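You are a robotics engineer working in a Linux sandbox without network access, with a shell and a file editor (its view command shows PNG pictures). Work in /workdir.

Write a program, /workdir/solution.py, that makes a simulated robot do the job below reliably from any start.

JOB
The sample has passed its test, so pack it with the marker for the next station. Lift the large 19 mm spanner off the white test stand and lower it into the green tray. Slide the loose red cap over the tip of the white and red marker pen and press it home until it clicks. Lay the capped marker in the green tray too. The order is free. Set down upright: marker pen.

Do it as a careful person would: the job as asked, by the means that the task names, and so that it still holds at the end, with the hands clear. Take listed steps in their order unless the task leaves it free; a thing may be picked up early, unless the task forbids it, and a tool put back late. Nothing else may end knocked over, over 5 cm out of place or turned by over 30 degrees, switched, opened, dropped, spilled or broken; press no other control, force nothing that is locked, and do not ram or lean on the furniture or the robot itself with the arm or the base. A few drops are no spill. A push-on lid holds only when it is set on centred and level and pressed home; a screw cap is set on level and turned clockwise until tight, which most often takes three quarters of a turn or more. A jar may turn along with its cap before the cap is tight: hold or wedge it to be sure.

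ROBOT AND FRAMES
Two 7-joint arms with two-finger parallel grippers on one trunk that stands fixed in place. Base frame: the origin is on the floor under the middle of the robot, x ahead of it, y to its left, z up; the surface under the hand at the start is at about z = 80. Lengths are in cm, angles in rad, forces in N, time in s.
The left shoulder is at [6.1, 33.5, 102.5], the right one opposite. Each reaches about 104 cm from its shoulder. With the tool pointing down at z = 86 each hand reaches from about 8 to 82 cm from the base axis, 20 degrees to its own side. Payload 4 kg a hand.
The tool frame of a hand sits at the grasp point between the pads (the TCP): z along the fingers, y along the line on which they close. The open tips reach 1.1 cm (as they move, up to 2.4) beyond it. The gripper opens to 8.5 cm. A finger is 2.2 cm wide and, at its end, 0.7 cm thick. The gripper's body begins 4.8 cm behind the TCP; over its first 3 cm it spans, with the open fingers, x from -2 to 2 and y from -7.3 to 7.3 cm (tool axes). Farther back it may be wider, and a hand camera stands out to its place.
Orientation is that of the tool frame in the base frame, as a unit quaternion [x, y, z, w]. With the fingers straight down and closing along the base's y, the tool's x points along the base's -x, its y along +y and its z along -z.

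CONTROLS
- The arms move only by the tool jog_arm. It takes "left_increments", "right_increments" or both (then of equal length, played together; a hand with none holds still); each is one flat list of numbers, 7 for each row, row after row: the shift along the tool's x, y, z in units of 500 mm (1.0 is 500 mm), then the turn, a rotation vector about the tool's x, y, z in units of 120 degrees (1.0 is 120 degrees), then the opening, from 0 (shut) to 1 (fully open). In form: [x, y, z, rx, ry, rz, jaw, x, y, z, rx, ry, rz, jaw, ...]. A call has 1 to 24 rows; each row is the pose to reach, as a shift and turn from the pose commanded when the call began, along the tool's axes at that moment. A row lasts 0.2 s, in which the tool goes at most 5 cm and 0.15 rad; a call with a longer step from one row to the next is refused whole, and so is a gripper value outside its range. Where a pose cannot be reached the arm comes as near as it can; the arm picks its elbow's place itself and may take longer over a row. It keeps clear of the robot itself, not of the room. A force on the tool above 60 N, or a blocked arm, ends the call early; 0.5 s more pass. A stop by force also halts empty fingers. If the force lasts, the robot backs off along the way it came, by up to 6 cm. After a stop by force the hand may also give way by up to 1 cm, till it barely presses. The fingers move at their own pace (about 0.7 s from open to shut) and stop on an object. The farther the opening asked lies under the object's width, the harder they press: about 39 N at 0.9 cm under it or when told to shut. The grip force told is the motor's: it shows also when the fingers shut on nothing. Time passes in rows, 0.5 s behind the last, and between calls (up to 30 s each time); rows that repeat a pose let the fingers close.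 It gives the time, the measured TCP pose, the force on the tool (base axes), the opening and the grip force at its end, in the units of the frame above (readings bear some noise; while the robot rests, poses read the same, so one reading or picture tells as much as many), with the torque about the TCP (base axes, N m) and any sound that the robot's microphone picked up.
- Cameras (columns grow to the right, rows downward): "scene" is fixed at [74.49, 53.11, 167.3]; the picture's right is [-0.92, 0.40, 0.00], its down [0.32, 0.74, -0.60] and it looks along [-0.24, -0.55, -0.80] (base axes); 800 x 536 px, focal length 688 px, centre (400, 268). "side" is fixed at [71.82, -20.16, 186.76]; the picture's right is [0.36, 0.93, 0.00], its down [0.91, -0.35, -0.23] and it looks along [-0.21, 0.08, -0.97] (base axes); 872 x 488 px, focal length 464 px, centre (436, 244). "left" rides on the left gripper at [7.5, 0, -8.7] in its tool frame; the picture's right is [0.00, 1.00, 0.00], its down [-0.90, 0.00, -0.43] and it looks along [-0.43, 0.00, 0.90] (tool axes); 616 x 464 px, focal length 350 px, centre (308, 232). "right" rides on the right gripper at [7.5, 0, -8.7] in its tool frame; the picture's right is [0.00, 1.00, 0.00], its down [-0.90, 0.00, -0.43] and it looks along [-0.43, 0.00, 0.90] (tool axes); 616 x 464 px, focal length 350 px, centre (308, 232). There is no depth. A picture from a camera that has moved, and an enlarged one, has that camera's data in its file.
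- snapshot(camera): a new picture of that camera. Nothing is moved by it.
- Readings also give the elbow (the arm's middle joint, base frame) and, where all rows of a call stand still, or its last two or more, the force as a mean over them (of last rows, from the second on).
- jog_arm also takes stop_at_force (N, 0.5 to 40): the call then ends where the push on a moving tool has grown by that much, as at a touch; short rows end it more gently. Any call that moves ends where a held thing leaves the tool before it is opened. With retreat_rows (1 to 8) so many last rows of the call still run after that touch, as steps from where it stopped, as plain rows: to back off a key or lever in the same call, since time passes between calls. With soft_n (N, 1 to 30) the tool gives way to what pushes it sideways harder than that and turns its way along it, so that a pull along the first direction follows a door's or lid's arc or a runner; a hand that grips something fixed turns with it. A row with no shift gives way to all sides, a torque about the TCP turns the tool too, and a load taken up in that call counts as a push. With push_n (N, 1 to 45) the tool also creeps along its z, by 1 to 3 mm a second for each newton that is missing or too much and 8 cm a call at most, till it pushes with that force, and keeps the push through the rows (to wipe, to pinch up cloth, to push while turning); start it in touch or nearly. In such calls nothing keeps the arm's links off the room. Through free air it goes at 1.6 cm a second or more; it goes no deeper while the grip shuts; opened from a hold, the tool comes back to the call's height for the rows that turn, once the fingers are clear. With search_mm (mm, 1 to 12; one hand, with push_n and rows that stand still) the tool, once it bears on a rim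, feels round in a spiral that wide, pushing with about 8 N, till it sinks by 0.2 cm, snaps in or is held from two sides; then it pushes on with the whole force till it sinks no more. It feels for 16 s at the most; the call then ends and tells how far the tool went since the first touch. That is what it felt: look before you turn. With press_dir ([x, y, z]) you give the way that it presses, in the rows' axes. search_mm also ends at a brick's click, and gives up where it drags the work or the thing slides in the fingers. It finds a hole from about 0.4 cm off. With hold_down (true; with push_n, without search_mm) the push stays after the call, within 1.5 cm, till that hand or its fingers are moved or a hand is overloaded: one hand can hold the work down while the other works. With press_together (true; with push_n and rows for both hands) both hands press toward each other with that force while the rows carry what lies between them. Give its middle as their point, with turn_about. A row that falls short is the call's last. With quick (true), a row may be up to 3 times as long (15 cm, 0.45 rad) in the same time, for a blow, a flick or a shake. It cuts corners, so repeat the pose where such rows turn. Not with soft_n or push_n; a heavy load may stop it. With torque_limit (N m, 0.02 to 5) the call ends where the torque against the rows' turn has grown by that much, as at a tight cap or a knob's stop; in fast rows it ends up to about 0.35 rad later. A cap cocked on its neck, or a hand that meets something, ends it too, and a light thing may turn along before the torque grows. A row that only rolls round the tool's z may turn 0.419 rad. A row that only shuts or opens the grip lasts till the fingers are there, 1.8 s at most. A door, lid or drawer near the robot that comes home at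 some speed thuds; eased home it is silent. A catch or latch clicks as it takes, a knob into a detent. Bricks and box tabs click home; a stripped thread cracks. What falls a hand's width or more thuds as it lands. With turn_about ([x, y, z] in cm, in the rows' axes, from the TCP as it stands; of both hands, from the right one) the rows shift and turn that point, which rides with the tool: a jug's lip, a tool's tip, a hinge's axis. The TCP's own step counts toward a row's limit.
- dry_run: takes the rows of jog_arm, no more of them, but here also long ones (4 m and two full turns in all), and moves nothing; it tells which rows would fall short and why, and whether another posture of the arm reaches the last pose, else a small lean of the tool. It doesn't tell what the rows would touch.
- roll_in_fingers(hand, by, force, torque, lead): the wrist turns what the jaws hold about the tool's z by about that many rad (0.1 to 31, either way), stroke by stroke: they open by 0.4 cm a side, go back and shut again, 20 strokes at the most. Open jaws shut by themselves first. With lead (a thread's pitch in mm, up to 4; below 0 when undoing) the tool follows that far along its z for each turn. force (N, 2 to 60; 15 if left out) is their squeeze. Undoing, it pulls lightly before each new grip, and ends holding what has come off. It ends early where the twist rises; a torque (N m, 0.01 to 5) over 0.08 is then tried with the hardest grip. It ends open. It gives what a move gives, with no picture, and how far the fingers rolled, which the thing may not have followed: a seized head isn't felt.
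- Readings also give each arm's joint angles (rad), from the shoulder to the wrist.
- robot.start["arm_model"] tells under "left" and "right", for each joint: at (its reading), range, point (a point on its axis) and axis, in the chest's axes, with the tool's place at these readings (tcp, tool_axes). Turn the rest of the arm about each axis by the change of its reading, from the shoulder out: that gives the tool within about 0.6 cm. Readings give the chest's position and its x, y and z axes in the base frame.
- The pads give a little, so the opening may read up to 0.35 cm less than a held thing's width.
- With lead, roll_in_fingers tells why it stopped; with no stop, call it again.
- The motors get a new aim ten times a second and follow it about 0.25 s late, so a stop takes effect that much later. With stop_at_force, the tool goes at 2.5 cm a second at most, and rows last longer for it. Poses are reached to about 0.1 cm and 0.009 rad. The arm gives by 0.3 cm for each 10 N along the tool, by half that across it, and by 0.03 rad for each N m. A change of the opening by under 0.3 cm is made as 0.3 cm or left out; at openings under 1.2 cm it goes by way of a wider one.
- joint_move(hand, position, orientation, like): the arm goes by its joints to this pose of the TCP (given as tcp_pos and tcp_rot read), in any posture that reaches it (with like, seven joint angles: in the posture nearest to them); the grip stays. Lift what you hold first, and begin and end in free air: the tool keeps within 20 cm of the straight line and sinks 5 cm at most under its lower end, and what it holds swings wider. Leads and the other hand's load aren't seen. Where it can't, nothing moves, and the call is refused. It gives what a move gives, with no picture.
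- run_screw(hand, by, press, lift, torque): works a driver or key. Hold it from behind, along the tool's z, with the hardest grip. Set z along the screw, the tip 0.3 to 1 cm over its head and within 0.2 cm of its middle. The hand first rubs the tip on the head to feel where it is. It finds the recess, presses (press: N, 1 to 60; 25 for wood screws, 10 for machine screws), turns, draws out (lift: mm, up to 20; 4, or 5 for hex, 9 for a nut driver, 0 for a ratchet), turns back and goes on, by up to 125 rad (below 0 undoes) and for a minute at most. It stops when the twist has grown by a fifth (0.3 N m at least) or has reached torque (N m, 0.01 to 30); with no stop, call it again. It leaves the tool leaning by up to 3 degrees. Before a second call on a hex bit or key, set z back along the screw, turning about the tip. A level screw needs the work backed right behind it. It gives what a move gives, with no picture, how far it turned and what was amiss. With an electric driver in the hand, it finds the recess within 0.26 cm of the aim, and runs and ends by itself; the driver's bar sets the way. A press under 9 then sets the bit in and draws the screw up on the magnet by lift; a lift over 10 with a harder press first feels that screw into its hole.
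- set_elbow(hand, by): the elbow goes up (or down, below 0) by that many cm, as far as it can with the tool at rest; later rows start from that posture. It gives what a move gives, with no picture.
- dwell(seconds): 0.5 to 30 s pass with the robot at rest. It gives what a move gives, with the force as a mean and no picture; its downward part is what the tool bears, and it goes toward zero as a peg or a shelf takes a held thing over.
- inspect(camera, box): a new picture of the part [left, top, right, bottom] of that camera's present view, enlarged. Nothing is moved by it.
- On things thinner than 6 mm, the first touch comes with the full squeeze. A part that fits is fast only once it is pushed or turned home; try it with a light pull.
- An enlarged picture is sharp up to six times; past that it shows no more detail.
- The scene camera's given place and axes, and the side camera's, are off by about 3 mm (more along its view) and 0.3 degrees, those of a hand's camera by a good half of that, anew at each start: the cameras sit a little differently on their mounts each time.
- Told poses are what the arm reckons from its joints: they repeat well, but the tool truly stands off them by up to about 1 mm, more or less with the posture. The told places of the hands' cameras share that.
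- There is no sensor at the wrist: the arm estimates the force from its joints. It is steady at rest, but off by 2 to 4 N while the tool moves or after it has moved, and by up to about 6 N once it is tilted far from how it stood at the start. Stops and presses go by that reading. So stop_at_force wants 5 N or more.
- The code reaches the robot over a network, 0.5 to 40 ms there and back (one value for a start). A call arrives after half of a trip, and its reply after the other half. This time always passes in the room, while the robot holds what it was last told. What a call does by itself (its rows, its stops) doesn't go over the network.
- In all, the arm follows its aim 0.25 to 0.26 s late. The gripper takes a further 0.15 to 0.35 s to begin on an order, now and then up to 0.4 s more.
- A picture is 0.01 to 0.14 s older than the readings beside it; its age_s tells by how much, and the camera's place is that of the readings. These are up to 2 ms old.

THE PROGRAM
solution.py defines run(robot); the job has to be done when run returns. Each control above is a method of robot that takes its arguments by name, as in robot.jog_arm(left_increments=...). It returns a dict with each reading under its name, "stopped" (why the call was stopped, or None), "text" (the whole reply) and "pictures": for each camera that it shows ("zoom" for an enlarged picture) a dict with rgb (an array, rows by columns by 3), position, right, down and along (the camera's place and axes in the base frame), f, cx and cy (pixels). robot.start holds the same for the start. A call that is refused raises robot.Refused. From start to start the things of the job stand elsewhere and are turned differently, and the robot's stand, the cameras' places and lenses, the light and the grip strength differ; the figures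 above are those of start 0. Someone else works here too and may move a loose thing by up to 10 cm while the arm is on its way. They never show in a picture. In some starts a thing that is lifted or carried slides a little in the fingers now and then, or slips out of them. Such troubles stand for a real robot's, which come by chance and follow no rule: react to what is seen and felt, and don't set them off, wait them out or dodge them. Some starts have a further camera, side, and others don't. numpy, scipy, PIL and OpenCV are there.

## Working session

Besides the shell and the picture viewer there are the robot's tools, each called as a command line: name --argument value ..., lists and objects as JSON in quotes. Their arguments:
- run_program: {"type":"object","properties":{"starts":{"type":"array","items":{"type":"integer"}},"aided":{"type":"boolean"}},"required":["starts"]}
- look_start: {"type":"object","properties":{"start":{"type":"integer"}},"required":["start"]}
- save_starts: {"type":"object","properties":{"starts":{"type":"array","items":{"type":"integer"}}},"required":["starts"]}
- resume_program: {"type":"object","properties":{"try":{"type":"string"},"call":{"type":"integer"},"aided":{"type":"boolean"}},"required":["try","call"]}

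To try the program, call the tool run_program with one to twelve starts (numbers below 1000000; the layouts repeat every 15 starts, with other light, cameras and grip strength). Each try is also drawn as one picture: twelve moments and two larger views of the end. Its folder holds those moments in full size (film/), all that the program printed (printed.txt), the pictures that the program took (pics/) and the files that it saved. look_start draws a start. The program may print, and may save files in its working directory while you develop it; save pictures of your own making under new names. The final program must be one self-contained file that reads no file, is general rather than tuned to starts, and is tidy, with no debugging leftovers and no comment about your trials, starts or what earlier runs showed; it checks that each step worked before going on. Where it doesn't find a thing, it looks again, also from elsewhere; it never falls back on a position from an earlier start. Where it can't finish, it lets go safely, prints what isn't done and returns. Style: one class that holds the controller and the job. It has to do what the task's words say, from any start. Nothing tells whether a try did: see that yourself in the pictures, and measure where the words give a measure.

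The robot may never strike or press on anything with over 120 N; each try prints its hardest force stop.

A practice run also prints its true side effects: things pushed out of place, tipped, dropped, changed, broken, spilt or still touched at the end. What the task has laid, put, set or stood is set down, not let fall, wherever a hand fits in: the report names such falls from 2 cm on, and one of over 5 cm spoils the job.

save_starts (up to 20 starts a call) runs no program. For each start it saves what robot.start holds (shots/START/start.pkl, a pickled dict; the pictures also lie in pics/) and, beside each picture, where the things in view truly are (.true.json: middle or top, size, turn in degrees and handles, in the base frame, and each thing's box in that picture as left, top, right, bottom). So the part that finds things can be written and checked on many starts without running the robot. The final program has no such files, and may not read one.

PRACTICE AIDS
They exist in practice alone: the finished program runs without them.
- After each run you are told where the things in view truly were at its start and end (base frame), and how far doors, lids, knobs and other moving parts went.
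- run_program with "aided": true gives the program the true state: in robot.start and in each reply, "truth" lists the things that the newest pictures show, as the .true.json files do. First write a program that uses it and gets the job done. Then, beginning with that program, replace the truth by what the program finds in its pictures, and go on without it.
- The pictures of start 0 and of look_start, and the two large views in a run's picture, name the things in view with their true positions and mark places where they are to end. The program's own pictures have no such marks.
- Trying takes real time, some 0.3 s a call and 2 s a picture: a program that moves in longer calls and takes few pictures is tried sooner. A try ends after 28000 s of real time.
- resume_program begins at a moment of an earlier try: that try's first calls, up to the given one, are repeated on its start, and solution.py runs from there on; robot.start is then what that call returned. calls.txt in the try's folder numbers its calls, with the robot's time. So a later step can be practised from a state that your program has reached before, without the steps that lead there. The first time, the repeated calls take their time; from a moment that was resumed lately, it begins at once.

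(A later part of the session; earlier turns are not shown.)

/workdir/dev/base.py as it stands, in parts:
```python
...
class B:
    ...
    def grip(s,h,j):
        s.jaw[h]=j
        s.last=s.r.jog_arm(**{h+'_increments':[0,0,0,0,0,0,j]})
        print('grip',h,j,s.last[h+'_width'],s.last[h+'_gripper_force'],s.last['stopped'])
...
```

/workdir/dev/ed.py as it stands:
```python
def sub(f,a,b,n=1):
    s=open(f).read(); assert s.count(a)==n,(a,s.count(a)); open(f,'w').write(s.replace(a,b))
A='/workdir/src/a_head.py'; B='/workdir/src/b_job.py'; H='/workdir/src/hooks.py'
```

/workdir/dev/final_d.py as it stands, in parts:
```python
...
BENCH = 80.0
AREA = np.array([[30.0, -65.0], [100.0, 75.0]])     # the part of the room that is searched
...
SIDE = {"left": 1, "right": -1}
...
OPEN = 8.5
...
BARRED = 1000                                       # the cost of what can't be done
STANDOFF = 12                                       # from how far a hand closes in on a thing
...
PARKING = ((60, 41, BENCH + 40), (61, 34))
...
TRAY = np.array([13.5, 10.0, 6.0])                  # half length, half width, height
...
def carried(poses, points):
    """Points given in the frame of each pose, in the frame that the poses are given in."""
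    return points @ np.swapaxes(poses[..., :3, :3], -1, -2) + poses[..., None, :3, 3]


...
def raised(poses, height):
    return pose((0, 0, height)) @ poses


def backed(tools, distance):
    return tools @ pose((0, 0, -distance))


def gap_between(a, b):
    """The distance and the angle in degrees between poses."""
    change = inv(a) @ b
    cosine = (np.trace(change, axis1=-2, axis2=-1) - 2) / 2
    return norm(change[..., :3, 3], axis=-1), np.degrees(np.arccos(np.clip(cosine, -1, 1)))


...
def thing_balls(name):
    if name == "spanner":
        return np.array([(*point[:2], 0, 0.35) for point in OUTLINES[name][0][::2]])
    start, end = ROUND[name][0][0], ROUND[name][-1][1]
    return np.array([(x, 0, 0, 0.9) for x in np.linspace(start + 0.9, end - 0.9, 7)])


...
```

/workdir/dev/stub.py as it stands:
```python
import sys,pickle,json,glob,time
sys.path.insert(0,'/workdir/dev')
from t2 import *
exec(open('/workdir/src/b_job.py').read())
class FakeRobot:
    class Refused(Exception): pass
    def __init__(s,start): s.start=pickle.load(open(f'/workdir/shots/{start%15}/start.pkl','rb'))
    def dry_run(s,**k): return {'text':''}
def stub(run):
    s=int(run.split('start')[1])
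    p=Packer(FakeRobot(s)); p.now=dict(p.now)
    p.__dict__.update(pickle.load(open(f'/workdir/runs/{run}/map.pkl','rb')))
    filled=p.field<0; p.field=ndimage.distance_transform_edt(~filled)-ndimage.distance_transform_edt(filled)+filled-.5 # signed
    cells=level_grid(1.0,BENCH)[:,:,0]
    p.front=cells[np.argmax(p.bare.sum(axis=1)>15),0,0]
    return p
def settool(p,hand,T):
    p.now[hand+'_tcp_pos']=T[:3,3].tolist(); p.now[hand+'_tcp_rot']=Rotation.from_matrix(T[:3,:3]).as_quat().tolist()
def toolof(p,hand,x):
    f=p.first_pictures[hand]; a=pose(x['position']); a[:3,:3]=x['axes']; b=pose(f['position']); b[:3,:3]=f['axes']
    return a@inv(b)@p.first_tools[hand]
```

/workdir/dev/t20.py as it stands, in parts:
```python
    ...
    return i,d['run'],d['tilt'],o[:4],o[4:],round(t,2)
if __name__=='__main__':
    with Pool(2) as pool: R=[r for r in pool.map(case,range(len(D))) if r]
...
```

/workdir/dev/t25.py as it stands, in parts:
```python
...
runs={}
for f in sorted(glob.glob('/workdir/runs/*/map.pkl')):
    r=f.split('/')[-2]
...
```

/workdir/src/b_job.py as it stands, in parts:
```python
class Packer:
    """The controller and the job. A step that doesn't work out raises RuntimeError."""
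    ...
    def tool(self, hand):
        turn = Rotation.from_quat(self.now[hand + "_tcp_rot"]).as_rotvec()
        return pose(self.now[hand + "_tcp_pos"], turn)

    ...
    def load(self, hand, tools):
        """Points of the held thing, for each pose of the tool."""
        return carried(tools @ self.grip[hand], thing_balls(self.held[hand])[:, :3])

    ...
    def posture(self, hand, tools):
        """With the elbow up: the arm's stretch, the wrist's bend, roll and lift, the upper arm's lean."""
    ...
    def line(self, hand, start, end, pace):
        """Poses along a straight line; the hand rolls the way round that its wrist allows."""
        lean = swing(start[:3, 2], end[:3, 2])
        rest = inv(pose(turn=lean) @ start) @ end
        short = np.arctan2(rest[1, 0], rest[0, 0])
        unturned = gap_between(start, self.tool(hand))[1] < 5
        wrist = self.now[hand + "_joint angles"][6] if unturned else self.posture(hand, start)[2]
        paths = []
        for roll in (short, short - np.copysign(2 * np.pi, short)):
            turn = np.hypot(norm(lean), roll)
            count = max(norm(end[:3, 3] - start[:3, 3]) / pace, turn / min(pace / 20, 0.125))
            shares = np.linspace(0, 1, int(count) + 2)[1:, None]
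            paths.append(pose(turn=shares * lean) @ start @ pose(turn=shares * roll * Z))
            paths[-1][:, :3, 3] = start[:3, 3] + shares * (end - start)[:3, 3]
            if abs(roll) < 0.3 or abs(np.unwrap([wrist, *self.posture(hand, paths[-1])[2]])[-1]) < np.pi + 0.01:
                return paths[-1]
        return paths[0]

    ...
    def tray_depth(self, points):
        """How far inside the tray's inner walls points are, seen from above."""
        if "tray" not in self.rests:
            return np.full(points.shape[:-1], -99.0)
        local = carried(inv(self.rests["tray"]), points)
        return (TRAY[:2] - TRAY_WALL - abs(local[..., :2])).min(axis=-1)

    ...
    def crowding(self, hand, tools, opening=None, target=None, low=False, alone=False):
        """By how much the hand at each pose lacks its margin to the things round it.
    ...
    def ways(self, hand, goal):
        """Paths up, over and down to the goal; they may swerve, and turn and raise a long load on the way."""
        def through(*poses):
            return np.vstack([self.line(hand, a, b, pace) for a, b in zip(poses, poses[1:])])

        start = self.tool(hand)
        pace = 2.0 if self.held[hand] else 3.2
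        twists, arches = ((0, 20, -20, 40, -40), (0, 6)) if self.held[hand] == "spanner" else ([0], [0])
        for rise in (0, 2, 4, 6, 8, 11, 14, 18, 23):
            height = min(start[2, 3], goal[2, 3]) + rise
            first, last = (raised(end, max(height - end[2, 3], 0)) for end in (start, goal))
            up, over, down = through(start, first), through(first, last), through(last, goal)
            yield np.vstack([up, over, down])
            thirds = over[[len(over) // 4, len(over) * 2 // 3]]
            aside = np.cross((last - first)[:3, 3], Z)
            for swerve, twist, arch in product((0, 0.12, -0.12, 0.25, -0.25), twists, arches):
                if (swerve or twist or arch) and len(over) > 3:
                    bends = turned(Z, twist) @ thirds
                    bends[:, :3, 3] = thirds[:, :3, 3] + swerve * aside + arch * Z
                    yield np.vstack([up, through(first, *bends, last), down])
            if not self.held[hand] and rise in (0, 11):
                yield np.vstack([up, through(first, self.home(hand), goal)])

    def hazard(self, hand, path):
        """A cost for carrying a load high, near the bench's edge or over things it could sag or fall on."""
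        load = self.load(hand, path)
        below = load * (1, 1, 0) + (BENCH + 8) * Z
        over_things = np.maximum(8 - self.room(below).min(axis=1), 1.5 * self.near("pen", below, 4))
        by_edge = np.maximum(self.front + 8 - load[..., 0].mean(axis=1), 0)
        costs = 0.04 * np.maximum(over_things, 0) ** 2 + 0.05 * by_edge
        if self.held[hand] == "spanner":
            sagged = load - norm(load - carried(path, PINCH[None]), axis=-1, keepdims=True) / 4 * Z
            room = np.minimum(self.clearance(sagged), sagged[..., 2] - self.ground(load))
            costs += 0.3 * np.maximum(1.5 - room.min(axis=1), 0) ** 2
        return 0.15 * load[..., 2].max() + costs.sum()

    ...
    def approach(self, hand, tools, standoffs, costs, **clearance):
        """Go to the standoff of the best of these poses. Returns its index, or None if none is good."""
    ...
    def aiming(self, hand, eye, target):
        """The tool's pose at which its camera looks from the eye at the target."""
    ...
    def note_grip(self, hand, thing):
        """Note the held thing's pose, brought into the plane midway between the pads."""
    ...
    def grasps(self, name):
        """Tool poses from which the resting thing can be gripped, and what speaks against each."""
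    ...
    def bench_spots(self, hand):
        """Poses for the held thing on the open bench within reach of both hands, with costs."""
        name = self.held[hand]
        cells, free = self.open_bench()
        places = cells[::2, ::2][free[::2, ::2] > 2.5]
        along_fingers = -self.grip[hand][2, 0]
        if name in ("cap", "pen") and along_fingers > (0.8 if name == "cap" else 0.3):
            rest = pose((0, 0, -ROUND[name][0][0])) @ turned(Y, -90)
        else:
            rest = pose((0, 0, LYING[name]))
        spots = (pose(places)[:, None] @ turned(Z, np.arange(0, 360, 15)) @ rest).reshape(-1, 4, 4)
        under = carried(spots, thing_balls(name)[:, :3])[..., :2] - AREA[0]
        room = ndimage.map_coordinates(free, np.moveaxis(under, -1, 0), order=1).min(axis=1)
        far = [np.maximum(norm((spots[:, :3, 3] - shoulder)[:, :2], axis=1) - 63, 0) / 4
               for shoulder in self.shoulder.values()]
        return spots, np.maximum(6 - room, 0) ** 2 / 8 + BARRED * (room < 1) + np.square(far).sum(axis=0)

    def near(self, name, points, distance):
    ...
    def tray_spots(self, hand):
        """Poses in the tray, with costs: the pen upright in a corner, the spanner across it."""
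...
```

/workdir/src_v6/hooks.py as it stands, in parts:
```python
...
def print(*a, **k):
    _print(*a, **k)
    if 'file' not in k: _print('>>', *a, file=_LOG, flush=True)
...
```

```bash
cd /workdir
cat > dev/t27.py <<'E'
# the spanner's carries: height of its middle and distance from the edge along the way
from stub import *
from multiprocessing import Pool
runs={}
for f in sorted(glob.glob('/workdir/runs/*/map.pkl')):
    r=f.split('/')[-2]
    if r>'017': runs[int(r.split('start')[1])%15]=r
def follow(self,hand,path):
    path=np.array(path)
    if self.held[hand]:
        L=self.load(hand,path); T=path@self.grip[hand]
        self.trace.extend(np.column_stack([T[:,:3,3],L[...,0].min(axis=1),self.crowding(hand,path)]))
    settool(self,hand,path[-1]); j=list(self.now[hand+'_joint angles']); j[6]=float(self.posture(hand,path[-1])[2]); self.now[hand+'_joint angles']=j
Packer.follow=follow
def report(p):
    P=np.array(p.trace); s=np.append(0,np.cumsum(norm(np.diff(P[:,:3],axis=0),axis=1))); p.trace=[]
    h=P[:,2]-BENCH-.5; e=P[:,0]-p.front
    risk=np.exp(-np.maximum(e,0)/(1+.45*h))
    return 'len %2.0f rows %2d risk %.2f '%(s[-1],len(P),risk.mean())+' '.join('%2.0f/%-2.0f'%(np.interp(k,s,h),np.interp(k,s,e)) for k in np.arange(0,s[-1]+5,6)),P
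def one(lay):
    out=[]; traces=[]
    p=stub(runs[lay]); p.trace=[]
    if 'spanner' not in p.rests: return out,traces
    for n in ('cap','marker'): p.rests.pop(n,None)
    def park(h): follow(p,h,[p.aiming(h,np.multiply(PARKING[0],(1,SIDE[h],1)),np.multiply((*PARKING[1],BENCH),(1,SIDE[h],1)))])
    for h in SIDE: park(h)
    p.held['left']='pen'; sp,c=p.tray_spots('left'); p.held['left']=None; p.rests['pen']=sp[c.argmin()]
    def take(h,name):
        t,c=p.grasps(name); i=p.approach(h,t,backed(t,STANDOFF),c,opening=3.,target=name); follow(p,h,[t[i]])
        p.held[h]=name; p.opening[h]=0; p.now[h+'_width']=1.6; p.note_grip(h,p.rests.pop(name)); follow(p,h,[raised(t[i],2.5)])
    def put(h,in_tray):
        hover=TRAY[2]+2.5 if in_tray else 3.5
        spots,costs=p.tray_spots(h) if in_tray else p.bench_spots(h)
        tools=spots@inv(p.grip[h]); costs=costs+(gap_between(p.tool(h),tools)[1]/55)**2
        i=p.approach(h,tools,raised(tools,hover),costs+1+tools[:,2,2])
        if i is None: return False
        r,P=report(p); traces.append(P); out.append('%2d %-5s '%(lay,h)+r+' | to (%.0f %.0f h%.0f)'%(*spots[i][:2,3],np.degrees(np.arctan2(spots[i][1,0],spots[i][0,0]))))
        p.rests['spanner']=spots[i]; p.held[h]=None; p.opening[h]=OPEN; park(h); return True
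    t0=time.time()
    take('right','spanner'); put('right',False)
    take('left','spanner')
    if not put('left',True): out.append('%2d NO WAY'%lay)
    out[-1]+=' %.0fs'%(time.time()-t0)
    return out,traces,p.bare,p.field,p.rests,p.front
if __name__=='__main__':
    lays=[int(a) for a in sys.argv[1:]] or sorted(runs)
    with Pool(4) as pool: res=pool.map(one,lays)
    for r in res: print('\n'.join(r[0]))
    pickle.dump(dict(zip(lays,res)),open('/tmp/t27.pkl','wb'))
E
nproc; cd dev; time python3 t27.py
```

```text
2
 0 right len 39 rows 27 risk 0.06  8/32  9/29  9/24  9/19  9/14  9/10  6/8   4/8  | to (54 -9 h-90)
 0 left  len 40 rows 29 risk 0.18  2/8   8/8  10/8  10/9  10/9  10/10 10/10  9/10 | to (56 22 h-24) 11s
 1 right len 39 rows 28 risk 0.07  8/32  9/30  9/26  9/21  9/16  9/10  7/7   4/7  | to (58 -1 h-90)
 1 left  len 60 rows 34 risk 0.24  2/7   8/7  10/6  10/5  10/4  10/6  10/7  10/9  10/12 10/15  9/18 | to (69 46 h22) 12s
 2 right len 40 rows 27 risk 0.06  8/32  9/29  9/24  9/19  9/15  9/11  8/8   4/8  | to (54 -7 h-90)
 2 left  len 39 rows 24 risk 0.18  2/8   8/8  10/8  10/9  10/9  10/9  10/10  9/10 | to (56 22 h-42) 10s
 3 right len 36 rows 27 risk 0.03  8/32  9/28  9/23  9/18  9/15  9/12  4/12 | to (58 -1 h-75)
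 3 left  len 49 rows 30 risk 0.13  2/12  8/12 10/12 10/12 10/11 10/11 10/11 10/10 10/10  9/10 | to (56 39 h-39) 11s
 4 right len 37 rows 27 risk 0.05  8/32  9/30  9/25  9/20  9/14  9/9   4/8  | to (54 -9 h-90)
 4 left  len 46 rows 27 risk 0.16  2/8   8/8  10/9  10/12 10/12 10/12 10/10 10/8   9/7  | to (53 25 h-58) 12s
 5 right len 39 rows 27 risk 0.08  8/32  9/30  9/27  9/21  9/15  9/9   7/6   4/6  | to (52 -13 h-90)
 5 left  len 42 rows 29 risk 0.17  2/6   8/6  10/7  10/9  10/11 10/12 10/14  9/15 | to (61 18 h-58) 11s
 6 right len 41 rows 27 risk 0.15  8/32  9/29  9/24  9/19  9/13  9/8   8/3   4/3  | to (54 -13 h-90)
 6 left  len 39 rows 29 risk 0.25  2/3   8/3  10/5  10/8  10/10 10/11 10/11  9/11 | to (62 14 h-144) 12s
 7 right len 33 rows 26 risk 0.02  8/32  9/29  9/24  9/20  9/15  7/13  4/13 | to (54 -7 h-75)
 7 left  len 63 rows 35 risk 0.20  2/13  8/13 10/11 10/8  10/4  10/5  10/6  10/7  10/11 10/15 10/20  9/21 | to (62 37 h14) 12s
 8 right len 36 rows 28 risk 0.03  8/32  9/29  9/24  9/20  9/15  9/11  4/11 | to (52 -9 h-75)
 8 left  len 43 rows 24 risk 0.13  2/11  8/11 10/11 10/11 10/11 10/11 10/11 10/11  9/11 | to (52 25 h-131) 12s
 9 right len 39 rows 28 risk 0.03  8/32  9/28  9/23  9/19  9/15  9/14  6/13  4/13 | to (54 -7 h-75)
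 9 left  len 54 rows 31 risk 0.13  2/13  8/13 10/12 10/10 10/9  10/10 10/10 10/12 10/14  9/16 | to (57 35 h6) 12s
10 right len 37 rows 27 risk 0.07  8/32  9/29  9/25  9/19  9/14  9/8   5/7   4/7  | to (48 -15 h-90)
10 left  len 43 rows 25 risk 0.14  2/7   8/7  10/9  10/12 10/13 10/13 10/12 10/11 | to (52 17 h-136) 11s
11 right len 42 rows 28 risk 0.08  8/32 11/31 11/28 11/22 11/16 11/11  9/7   4/7  | to (48 -15 h-90)
11 left  len 39 rows 25 risk 0.21  2/7   8/7  10/7  10/8  10/8  10/9  10/9   9/10 | to (51 15 h-29) 11s
12 right len 37 rows 28 risk 0.04  8/32  9/29  9/24  9/19  9/15  9/10  4/10 | to (56 -5 h-75)
12 left  len 51 rows 30 risk 0.16  2/10  8/10 10/9  10/8  10/8  10/9  10/10 10/12 10/15  9/16 | to (62 34 h-28) 9s
13 right len 45 rows 29 risk 0.07  8/33  9/29  9/24  9/20  9/16  9/12  9/9   7/7   4/7  | to (58 -1 h-90)
13 left  len 48 rows 28 risk 0.18  2/7   8/7  10/7  10/6  10/8  10/10 10/13 10/17  9/20 | to (71 33 h12) 9s
14 right len 40 rows 28 risk 0.04  8/32  9/29  9/25  9/20  9/16  9/13  8/10  4/10 | to (56 -5 h-75)
14 left  len 53 rows 30 risk 0.13  2/10  8/10 10/9  10/8  10/9  10/10 10/12 10/14 10/18  9/20 | to (66 35 h-126) 9s
real	0m45.389s
user	1m27.378s
sys	0m1.297s
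```

```bash
cd /workdir/dev; cat > t28.py <<'E'
from stub import *
from PIL import Image, ImageDraw
res=pickle.load(open('/tmp/t27.pkl','rb'))
S=4; tiles=[]
for lay,(out,traces,bare,field,rests,front) in res.items():
    hgt=(field<0).sum(axis=2)
    img=np.zeros(bare.shape+(3,),np.uint8); img[:]=60; img[bare]=200
    img[hgt>0]=np.column_stack([120+10*hgt[hgt>0],60+0*hgt[hgt>0],60+0*hgt[hgt>0]])
    im=Image.fromarray(img[::-1,::-1]).resize((bare.shape[1]*S,bare.shape[0]*S),Image.NEAREST); d=ImageDraw.Draw(im)
    def px(p): return ((bare.shape[1]-.5-(p[1]-AREA[0][1]))*S,(bare.shape[0]-.5-(p[0]-AREA[0][0]))*S)
    c=carried(rests['tray'],np.array([(1,1,0),(1,-1,0),(-1,-1,0),(-1,1,0),(1,1,0)])*TRAY); d.line([px(p) for p in c],fill=(0,140,0),width=2)
    x,y=px(rests['pen'][:3,3]); d.ellipse([x-4,y-4,x+4,y+4],fill='red')
    for P,col in zip(traces,('blue','orange')):
        d.line([px(p) for p in P],fill=col,width=2)
        for row in P[::4]:
            if len(row)>5: d.line([px(row[:2]+12.9*row[5:7]),px(row[:2]-12.9*row[5:7])],fill=col)
    d.text((5,5),str(lay),fill='white'); tiles.append(im.crop((30,0,im.width-70,im.height-20)))
W,H=tiles[0].size; n=3
sheet=Image.new('RGB',(W*n,H*((len(tiles)+n-1)//n)))
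for i,t in enumerate(tiles): sheet.paste(t,((i%n)*W,(i//n)*H))
sheet.save('/tmp/routes.png')
E
sed -i 's/self.crowding(hand,path)\]))/self.crowding(hand,path),T[:,:2,0]]))/' t27.py; python3 t27.py >/dev/null; python3 t28.py
```

```text
(no output)
```

View /tmp/routes.png

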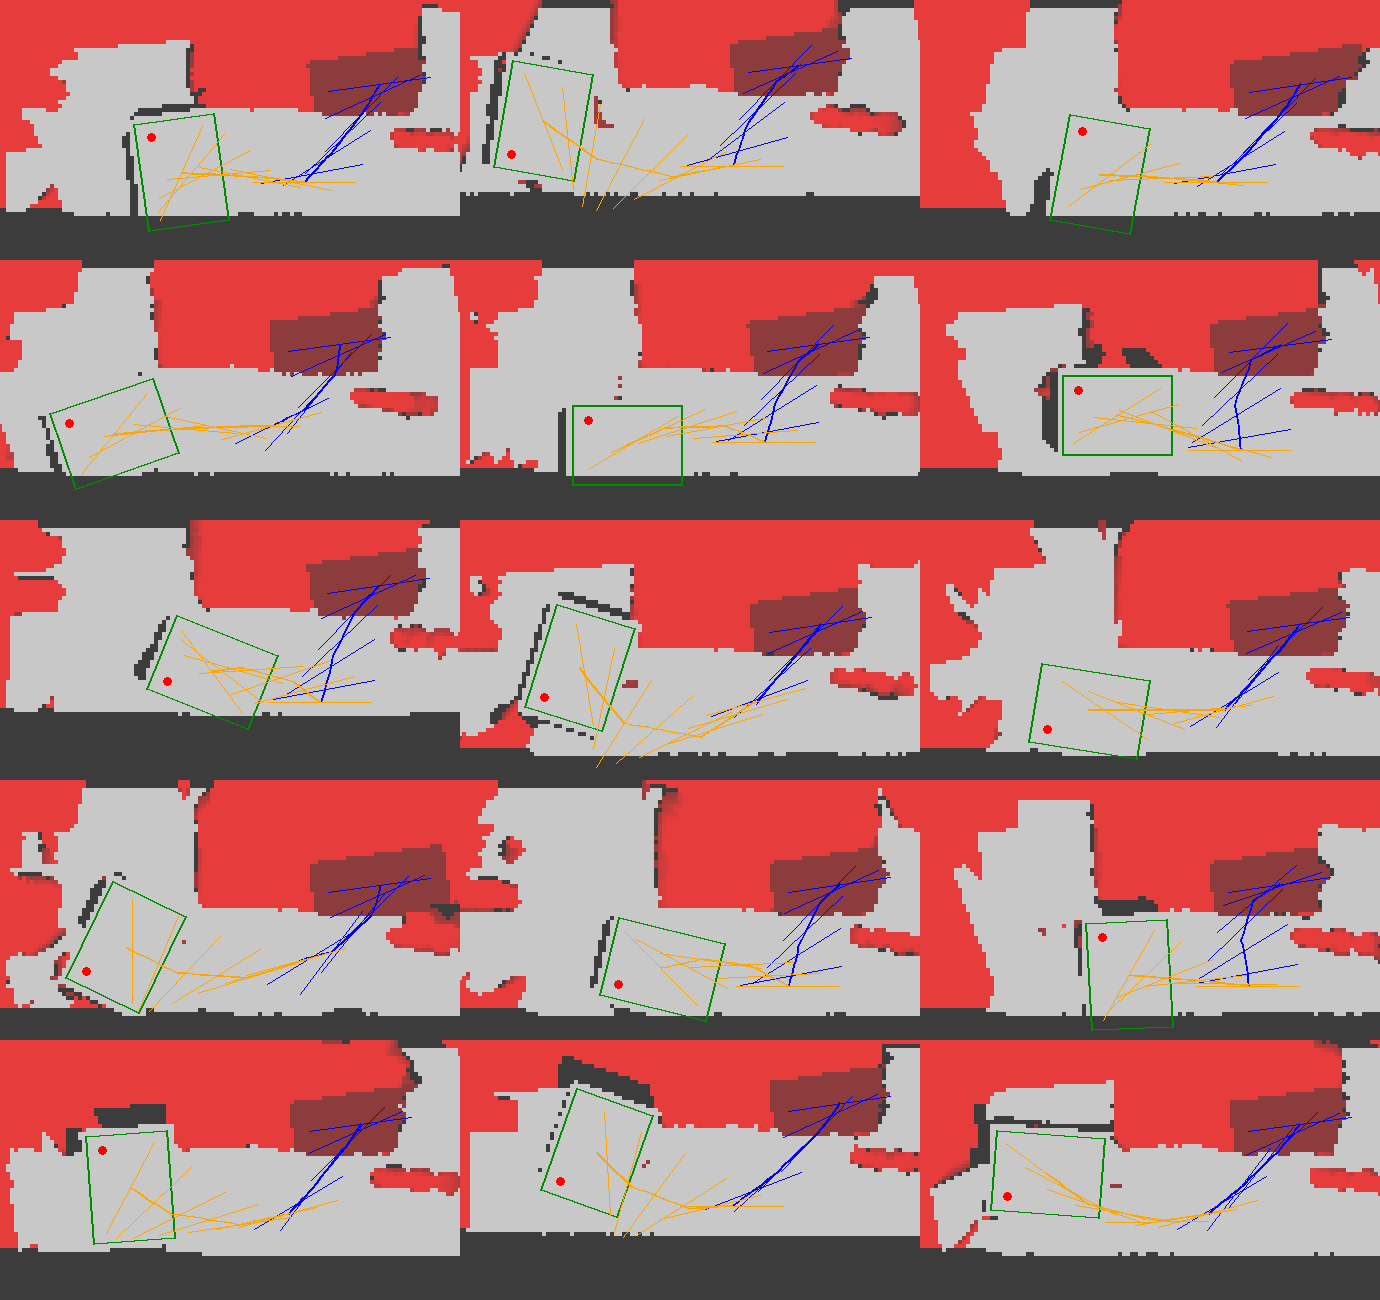

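```bash
cd /workdir/dev; python3 - <<'E'
from ed import *
sub(B,'''        by_edge = np.maximum(self.front + 8 - load[..., 0].mean(axis=1), 0)
        costs = 0.04 * np.maximum(over_things, 0) ** 2 + 0.05 * by_edge
''','''        by_edge = self.by_edge(load) * (self.tray_depth(load.mean(axis=1)) < 3)
        costs = 0.04 * np.maximum(over_things, 0) ** 2 + 0.06 * by_edge ** 2
''')
sub(B,'''    def hazard(self, hand, path):
''','''    def by_edge(self, points):
        """By how much each set of points, or its middle, is too near the bench's front edge."""
        ahead = points[..., 0] - self.front
        return np.maximum(np.maximum(11 - ahead.mean(axis=-1), 5 - ahead.min(axis=-1)), 0)

    def hazard(self, hand, path):
''')
sub(B,'''        under = carried(spots, thing_balls(name)[:, :3])[..., :2] - AREA[0]
        room = ndimage.map_coordinates(free, np.moveaxis(under, -1, 0), order=1).min(axis=1)
''','''        points = carried(spots, thing_balls(name)[:, :3])
        room = ndimage.map_coordinates(free, np.moveaxis(points[..., :2] - AREA[0], -1, 0), order=1).min(axis=1)
''')
sub(B,'''        return spots, np.maximum(6 - room, 0) ** 2 / 8 + BARRED * (room < 1) + np.square(far).sum(axis=0)
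''','''        costs = np.maximum(6 - room, 0) ** 2 / 8 + self.by_edge(points) ** 2 / 12 + np.square(far).sum(axis=0)
        return spots, costs + BARRED * (room < 1)
''')
E
python3 t27.py; python3 t28.py
```

```text
 0 right len 38 rows 27 risk 0.04  8/32  9/29  9/24  9/20  9/16  9/12  6/10  4/10 | to (56 -7 h-75)
 0 left  len 38 rows 29 risk 0.15  2/10  8/10 10/10 10/10 10/10 10/10 10/10  9/10 | to (56 22 h-24) 12s
 1 right len 37 rows 28 risk 0.05  8/32  9/29  9/24  9/19  9/14  9/9   4/9  | to (60 -1 h-90)
 1 left  len 53 rows 32 risk 0.09  2/9   6/10  9/11 12/12 12/13 13/14 13/15 12/16 10/17  9/18 | to (69 46 h22) 12s
 2 right len 39 rows 27 risk 0.04  8/32  9/29  9/24  9/20  9/16  9/12  6/10  4/10 | to (56 -7 h-75)
 2 left  len 41 rows 29 risk 0.11  2/10  8/10 10/12 10/14 10/14 10/14 10/11  9/10 | to (56 22 h-42) 11s
 3 right len 36 rows 27 risk 0.03  8/32  9/28  9/23  9/18  9/15  9/12  4/12 | to (58 -1 h-75)
 3 left  len 49 rows 30 risk 0.13  2/12  8/12 10/12 10/12 10/11 10/11 10/11 10/10 10/10  9/10 | to (56 39 h-39) 12s
 4 right len 35 rows 27 risk 0.04  8/32  9/29  9/24  9/19  9/14  9/10  4/10 | to (56 -7 h-75)
 4 left  len 44 rows 26 risk 0.14  2/10  8/10 10/11 10/13 10/13 10/12 10/10 10/7   9/7  | to (53 25 h-58) 11s
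 5 right len 31 rows 24 risk 0.03  8/32 11/29 12/24 11/18  8/14  4/9   4/8  | to (54 -13 h-75)
 5 left  len 39 rows 23 risk 0.15  2/8   8/8  11/9  13/10 14/12 13/13 10/14  9/15 | to (61 18 h-58) 11s
 6 right len 34 rows 25 risk 0.03  8/32 11/29 12/25 11/20 10/15  6/10  4/7  | to (58 -13 h-75)
 6 left  len 36 rows 24 risk 0.16  2/7   8/8  11/10 13/12 14/12 12/12  9/11 | to (62 14 h-144) 11s
 7 right len 33 rows 26 risk 0.02  8/32  9/29  9/24  9/20  9/15  7/13  4/13 | to (54 -7 h-75)
 7 left  len 57 rows 36 risk 0.09  2/13  8/13 10/12 10/11 10/11 10/12 10/13 10/14 10/17 10/21  9/21 | to (62 37 h14) 11s
 8 right len 36 rows 28 risk 0.03  8/32  9/29  9/24  9/20  9/15  9/11  4/11 | to (52 -9 h-75)
 8 left  len 43 rows 24 risk 0.13  2/11  8/11 10/11 10/11 10/11 10/11 10/11 10/11  9/11 | to (52 25 h-131) 12s
 9 right len 39 rows 28 risk 0.03  8/32  9/28  9/23  9/19  9/15  9/14  6/13  4/13 | to (54 -7 h-75)
 9 left  len 54 rows 35 risk 0.12  2/13  8/13 10/12 10/10 10/9  10/10 10/10 10/12 10/14  9/16 | to (57 35 h6) 12s
10 right len 35 rows 20 risk 0.05  8/32  9/29  9/24  9/19  9/13  8/9   4/9  | to (50 -15 h-75)
10 left  len 40 rows 25 risk 0.12  2/9   8/10 11/12 13/13 14/14 14/14 11/12  9/11 | to (52 17 h-136) 11s
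11 right len 39 rows 28 risk 0.05  8/32 11/32 11/29 11/23 11/18 11/12  6/11  4/11 | to (52 -13 h-105)
11 left  len 37 rows 25 risk 0.14  2/11  8/11 10/11 10/11 10/10 10/10 10/10  9/10 | to (51 15 h-29) 10s
12 right len 38 rows 27 risk 0.03  8/32  9/29  9/25  9/21  9/17  9/13  5/12  4/12 | to (58 -1 h-75)
12 left  len 47 rows 27 risk 0.12  2/12  8/12 10/11 10/9  10/10 10/10 10/12 10/15  9/16 | to (62 34 h-28) 8s
13 right len 44 rows 29 risk 0.05  8/33  9/29  9/25  9/21  9/17  9/13  9/10  5/9   4/9  | to (60 -1 h-90)
13 left  len 47 rows 34 risk 0.12  2/9   8/9  10/9  10/8  10/10 10/11 10/14 10/18  9/20 | to (71 33 h12) 8s
14 right len 45 rows 29 risk 0.04  8/32  9/28  9/23  9/19  9/16  9/13  9/12  6/12  4/12 | to (58 -1 h-75)
14 left  len 48 rows 28 risk 0.10  2/12  8/12 10/11 10/10 10/11 10/12 10/14 10/17  9/20 | to (66 35 h-126) 8s
```

View /tmp/routes.png

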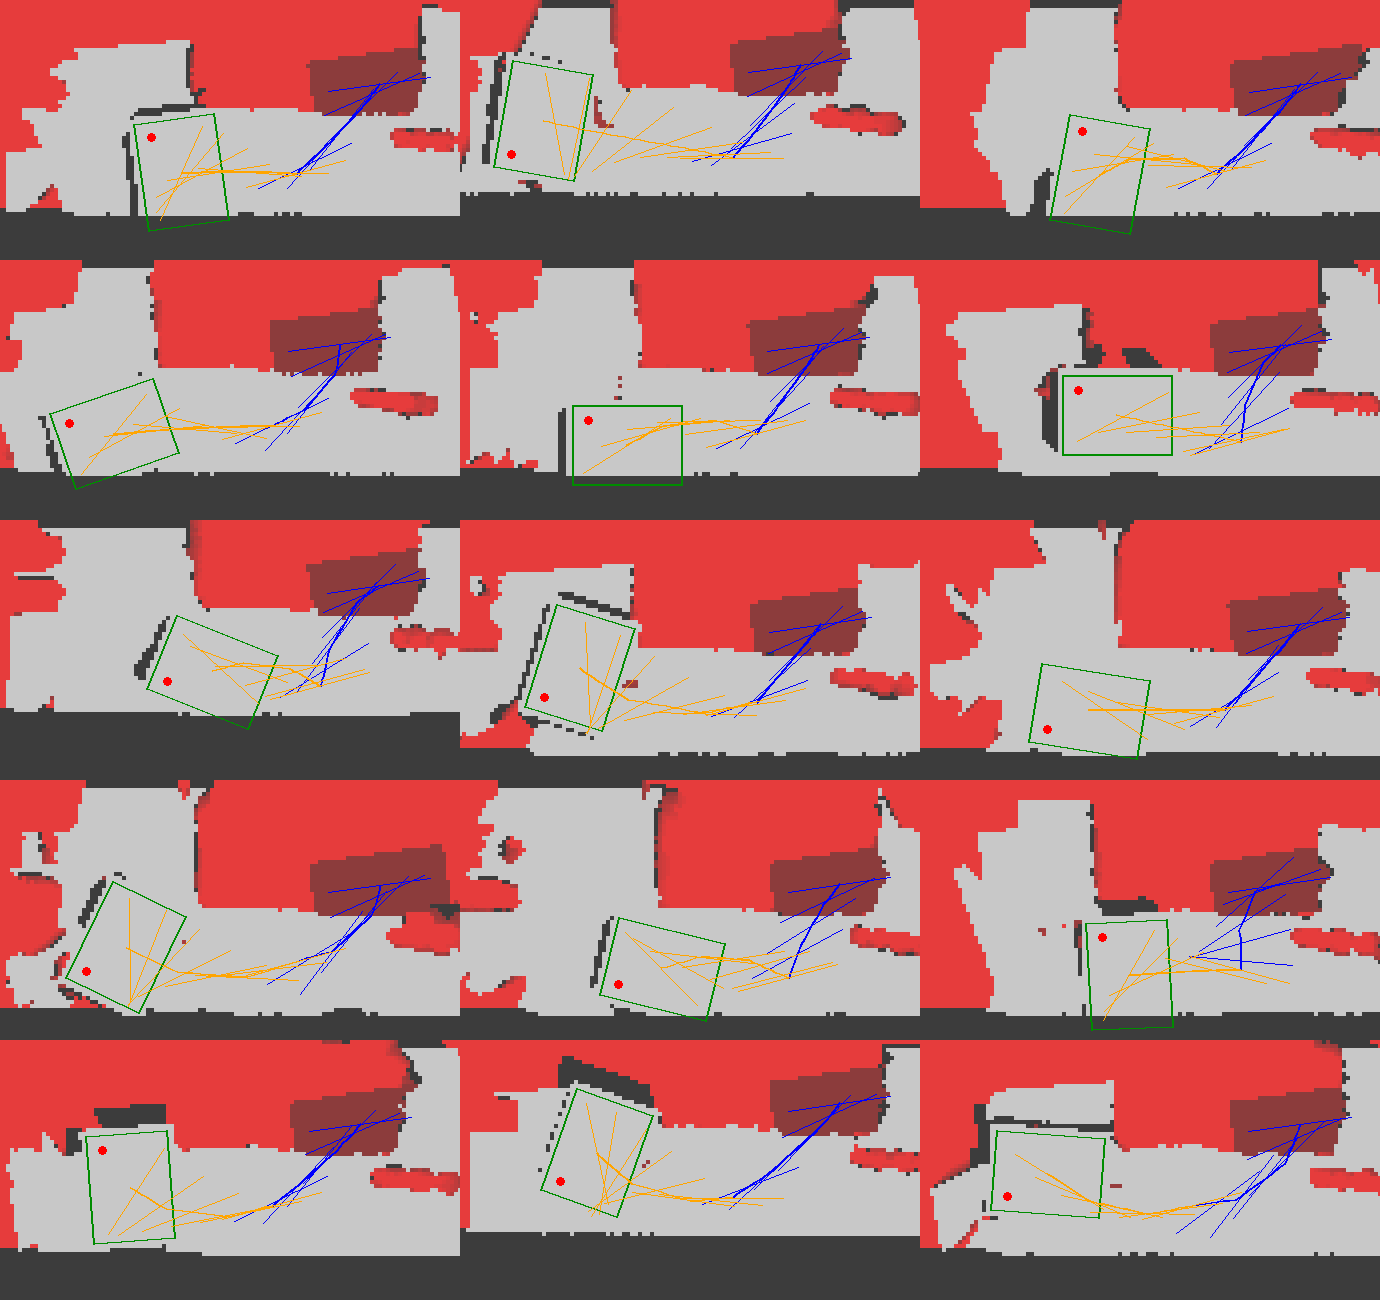

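```bash
cd /workdir/dev; python3 - <<'E'
from ed import *
sub(B,'''        twists, arches = ((0, 20, -20, 40, -40), (0, 6)) if self.held[hand] == "spanner" else ([0], [0])
''','''        twists, arches = [(0, 0)], [0]
        if self.held[hand] == "spanner":
            twists += [(20, 20), (-20, -20), (40, 40), (-40, -40), (25, 60), (-25, -60)]
            arches += [6]
''')
sub(B,"if (swerve or twist or arch) and len(over) > 3:","if any((swerve, *twist, arch)) and len(over) > 3:")
sub(B,"        return 0.15 * load[..., 2].max() + costs.sum()","        return 0.5 * load[..., 2].max() + costs.sum()")
E
python3 t27.py; python3 t28.py
```

```text
 0 right len 38 rows 27 risk 0.04  8/32  9/29  9/24  9/20  9/16  9/12  6/10  4/10 | to (56 -7 h-75)
 0 left  len 38 rows 31 risk 0.15  2/10  8/10 10/10 10/10 10/10 10/10 10/10  9/10 | to (56 22 h-24) 12s
 1 right len 37 rows 29 risk 0.06  8/32  9/28  9/23  9/19  9/15  9/10  5/9   4/9  | to (60 -1 h-90)
 1 left  len 58 rows 38 risk 0.09  2/9   8/9  10/10 10/11 10/12 10/13 10/14 10/15 10/16 10/18  9/18 | to (69 46 h22) 13s
 2 right len 39 rows 27 risk 0.04  8/32  9/29  9/24  9/20  9/16  9/12  6/10  4/10 | to (56 -7 h-75)
 2 left  len 41 rows 29 risk 0.11  2/10  8/10 10/12 10/14 10/14 10/14 10/11  9/10 | to (56 22 h-42) 13s
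 3 right len 35 rows 29 risk 0.03  8/32  9/29  9/24  9/20  9/16  8/12  4/12 | to (58 -1 h-75)
 3 left  len 49 rows 34 risk 0.13  2/12  8/12 10/12 10/12 10/11 10/11 10/11 10/10 10/10  9/10 | to (56 39 h-39) 13s
 4 right len 36 rows 29 risk 0.05  8/32  9/28  9/24  9/20  9/15  9/10  4/10 | to (56 -7 h-75)
 4 left  len 44 rows 26 risk 0.14  2/10  8/10 10/11 10/13 10/13 10/12 10/10 10/7   9/7  | to (53 25 h-58) 13s
 5 right len 35 rows 29 risk 0.06  8/32  9/29  9/24  9/19  9/13  9/8   4/8  | to (54 -13 h-75)
 5 left  len 41 rows 23 risk 0.14  2/8   8/8  10/9  10/10 10/11 10/13 10/14  9/15 | to (61 18 h-58) 14s
 6 right len 34 rows 26 risk 0.04  8/32 11/28 12/24 11/20 10/15  6/11  4/7  | to (58 -13 h-75)
 6 left  len 38 rows 25 risk 0.15  2/7   8/7  11/9  11/11 11/12 11/12 11/11  9/11 | to (62 14 h-144) 14s
 7 right len 34 rows 29 risk 0.03  8/32  9/29  9/24  9/21  9/16  7/13  4/13 | to (54 -7 h-75)
 7 left  len 57 rows 36 risk 0.09  2/13  8/13 10/12 10/11 10/11 10/12 10/13 10/14 10/17 10/21  9/21 | to (62 37 h14) 15s
 8 right len 36 rows 28 risk 0.03  8/32  9/29  9/24  9/20  9/15  9/11  4/11 | to (52 -9 h-75)
 8 left  len 43 rows 24 risk 0.13  2/11  8/11 10/11 10/11 10/11 10/11 10/11 10/11  9/11 | to (52 25 h-131) 14s
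 9 right len 39 rows 28 risk 0.03  8/32  9/28  9/23  9/19  9/15  9/14  6/13  4/13 | to (54 -7 h-75)
 9 left  len 54 rows 35 risk 0.12  2/13  8/13 10/12 10/10 10/9  10/10 10/10 10/12 10/14  9/16 | to (57 35 h6) 15s
10 right len 36 rows 29 risk 0.05  8/32  9/29  9/25  9/20  9/15  9/9   4/9  | to (50 -15 h-75)
10 left  len 43 rows 26 risk 0.11  2/9   8/9  10/11 10/13 10/14 10/14 10/13  9/11 | to (52 17 h-136) 14s
11 right len 39 rows 28 risk 0.05  8/32 11/32 11/29 11/23 11/18 11/12  6/11  4/11 | to (52 -13 h-105)
11 left  len 37 rows 32 risk 0.15  2/11  8/11 10/11 10/11 10/11 10/10 10/10  9/10 | to (51 15 h-29) 13s
12 right len 38 rows 27 risk 0.03  8/32  9/29  9/25  9/21  9/17  9/13  5/12  4/12 | to (58 -1 h-75)
12 left  len 47 rows 27 risk 0.12  2/12  8/12 10/11 10/9  10/10 10/10 10/12 10/15  9/16 | to (62 34 h-28) 11s
13 right len 44 rows 29 risk 0.05  8/33  9/29  9/25  9/21  9/17  9/13  9/10  5/9   4/9  | to (60 -1 h-90)
13 left  len 47 rows 34 risk 0.12  2/9   8/9  10/9  10/8  10/10 10/11 10/14 10/18  9/20 | to (71 33 h12) 10s
14 right len 45 rows 29 risk 0.04  8/32  9/28  9/23  9/19  9/16  9/13  9/12  6/12  4/12 | to (58 -1 h-75)
14 left  len 48 rows 28 risk 0.10  2/12  8/12 10/11 10/10 10/11 10/12 10/14 10/17  9/20 | to (66 35 h-126) 10s
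```

View /tmp/routes.png

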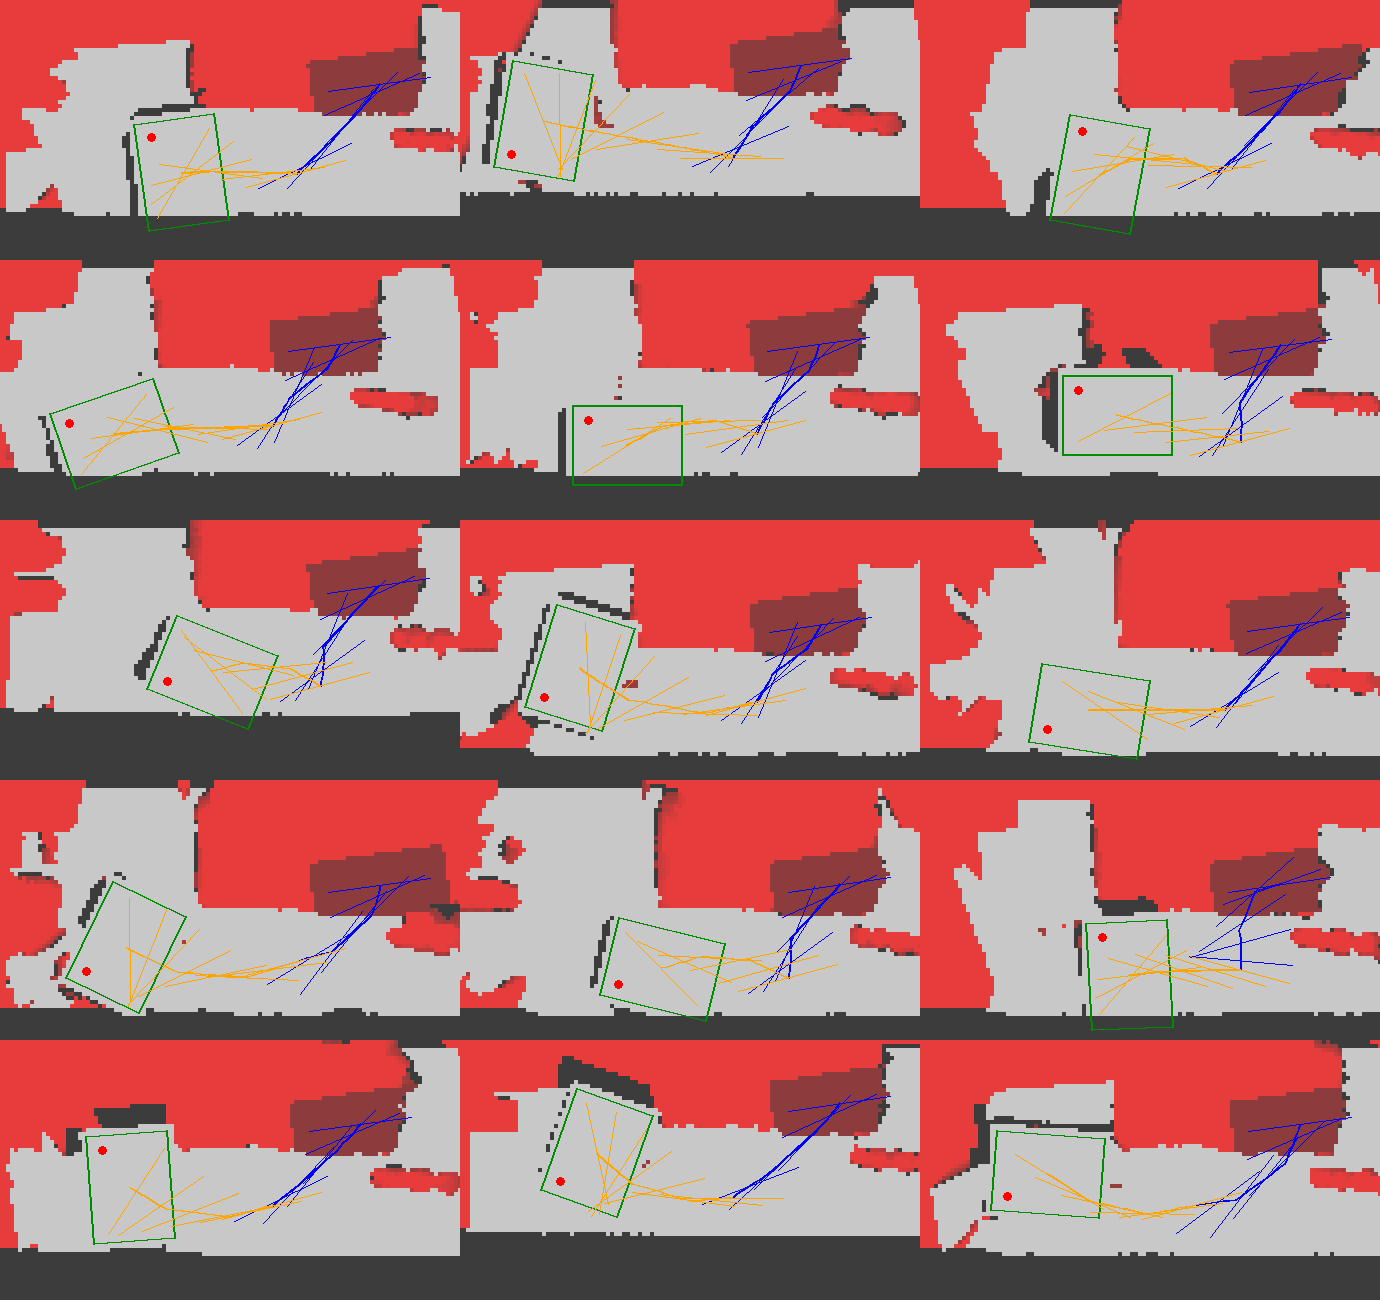

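```bash
cd /workdir/dev; python3 t25.py x 2>&1 | cut -c1-120
```

```text
0 cap    len 45  2.5/10  7.9/10  7.9/13  7.9/14  7.9/14  7.9/14  7.9/12  5.3/11  1.9/11 0.1s
   marker len  8  2.5/16  3.4/11  3.5/11
   cap 2  len 13  3.2/11  7.8/11 11.7/11 12.6/11
1 cap    len 38  2.5/10  3.8/12  3.8/14  3.8/14  3.8/15  3.8/13  3.6/11  1.8/11 0.1s
   marker len 10  2.5/16  2.9/11  3.4/10
   cap 2  len 21  1.8/11  3.4/13  5.4/13  7.6/11  8.8/10
2 cap    len 46  2.5/10  7.9/10  7.9/13  7.9/14  7.9/14  7.9/14  7.9/12  5.5/11  1.9/11 0.1s
   marker len  7  2.5/16  3.5/12  3.5/12
   cap 2  len 17  3.4/11  8.3/11 10.5/11 12.6/ 7
3 cap    len 51  2.5/10  7.8/10  7.8/13  7.8/15  7.8/15  7.8/15  7.8/14  7.8/12  4.8/11  1.8/11 0.1s
   marker len  9  2.5/16  2.9/11  3.4/11
   cap 2  len 28  3.3/11  7.9/11  8.1/11  8.7/11  9.5/11  8.8/11
4 cap    len 46  2.5/10  7.8/10  7.8/13  7.8/14  7.8/14  7.8/14  7.8/12  5.7/11  1.8/11 0.1s
   marker len  6  2.5/16  3.5/11
   cap 2  len 17  2.8/11  6.3/11  9.6/11 12.6/11
5 cap    len 46  2.5/10  7.8/10  7.8/13  7.8/14  7.8/14  7.8/14  7.8/12  5.5/11  1.8/11 0.1s
   marker len 10  2.5/16  3.2/11  3.5/10
   cap 2  len 24  1.8/11  4.3/13  7.0/13  9.8/12 12.6/10
6 cap    len 46  2.5/10  7.9/10  7.9/13  7.9/14  7.9/14  7.9/14  7.9/12  5.6/11  1.9/11 0.1s
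   marker len 11  2.5/16  3.6/12  3.5/11
   cap 2  len 27  1.9/11  3.9/14  6.2/15  8.9/14 11.2/10 12.6/ 8
7 cap    len 38  2.5/10  3.8/12  3.8/14  3.8/14  3.8/14  3.8/13  3.4/11  1.8/11 0.1s
   marker len  2  2.5/16  3.4/15
   cap 2  len 14  1.8/11  4.4/11  7.5/12  8.8/12
8 cap    len 46  2.5/10  7.8/11  7.8/13  7.8/14  7.8/15  7.8/14  7.8/12  5.5/11  1.8/11 0.1s
   marker len  4  2.5/16  3.5/15
   cap 2  len 16  3.2/11  7.3/12 10.5/12 12.6/10
9 cap    len 38  2.5/10  3.8/12  3.8/14  3.8/14  3.8/14  3.8/13  3.6/11  1.8/11 0.1s
   marker len  5  2.5/16  3.4/15
   cap 2  len 10  2.8/11  6.2/11  8.8/12
10 cap    len 46  2.5/10  7.8/10  7.8/13  7.8/14  7.8/14  7.8/14  7.8/12  5.5/11  1.8/11 0.1s
   marker len  8  2.5/16  3.5/11  3.5/11
   cap 2  len 23  1.8/11  4.2/13  7.1/13 10.1/11 12.6/ 8
11 cap    len 46  2.5/10  7.8/10  7.8/13  7.8/14  7.8/14  7.8/14  7.8/12  5.6/11  1.8/11 0.1s
   marker len  9  2.5/16  3.5/13  3.5/15
   cap 2  len 23  1.8/11  4.4/11  7.1/11 10.0/12 12.6/12
12 cap    len 38  2.5/10  3.8/12  3.8/14  3.8/14  3.8/14  3.8/13  3.5/11  1.8/11 0.1s
   marker len  7  2.5/16  3.1/11  3.4/10
   cap 2  len 15  2.8/11  5.2/12  7.6/11  8.8/10
13 cap    len 38  2.5/10  3.9/12  3.9/14  3.9/14  3.9/15  3.9/13  3.5/11  1.9/11 0.1s
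   marker len  8  2.5/16  3.0/11  3.4/10
   cap 2  len 11  1.9/11  5.5/12  8.8/10
14 cap    len 38  2.5/10  3.9/12  3.9/14  3.9/14  3.9/15  3.9/13  3.5/11  1.9/11 0.1s
   marker len  7  2.5/16  3.1/11
   cap 2  len 11  1.9/11  5.3/11  8.8/10
```

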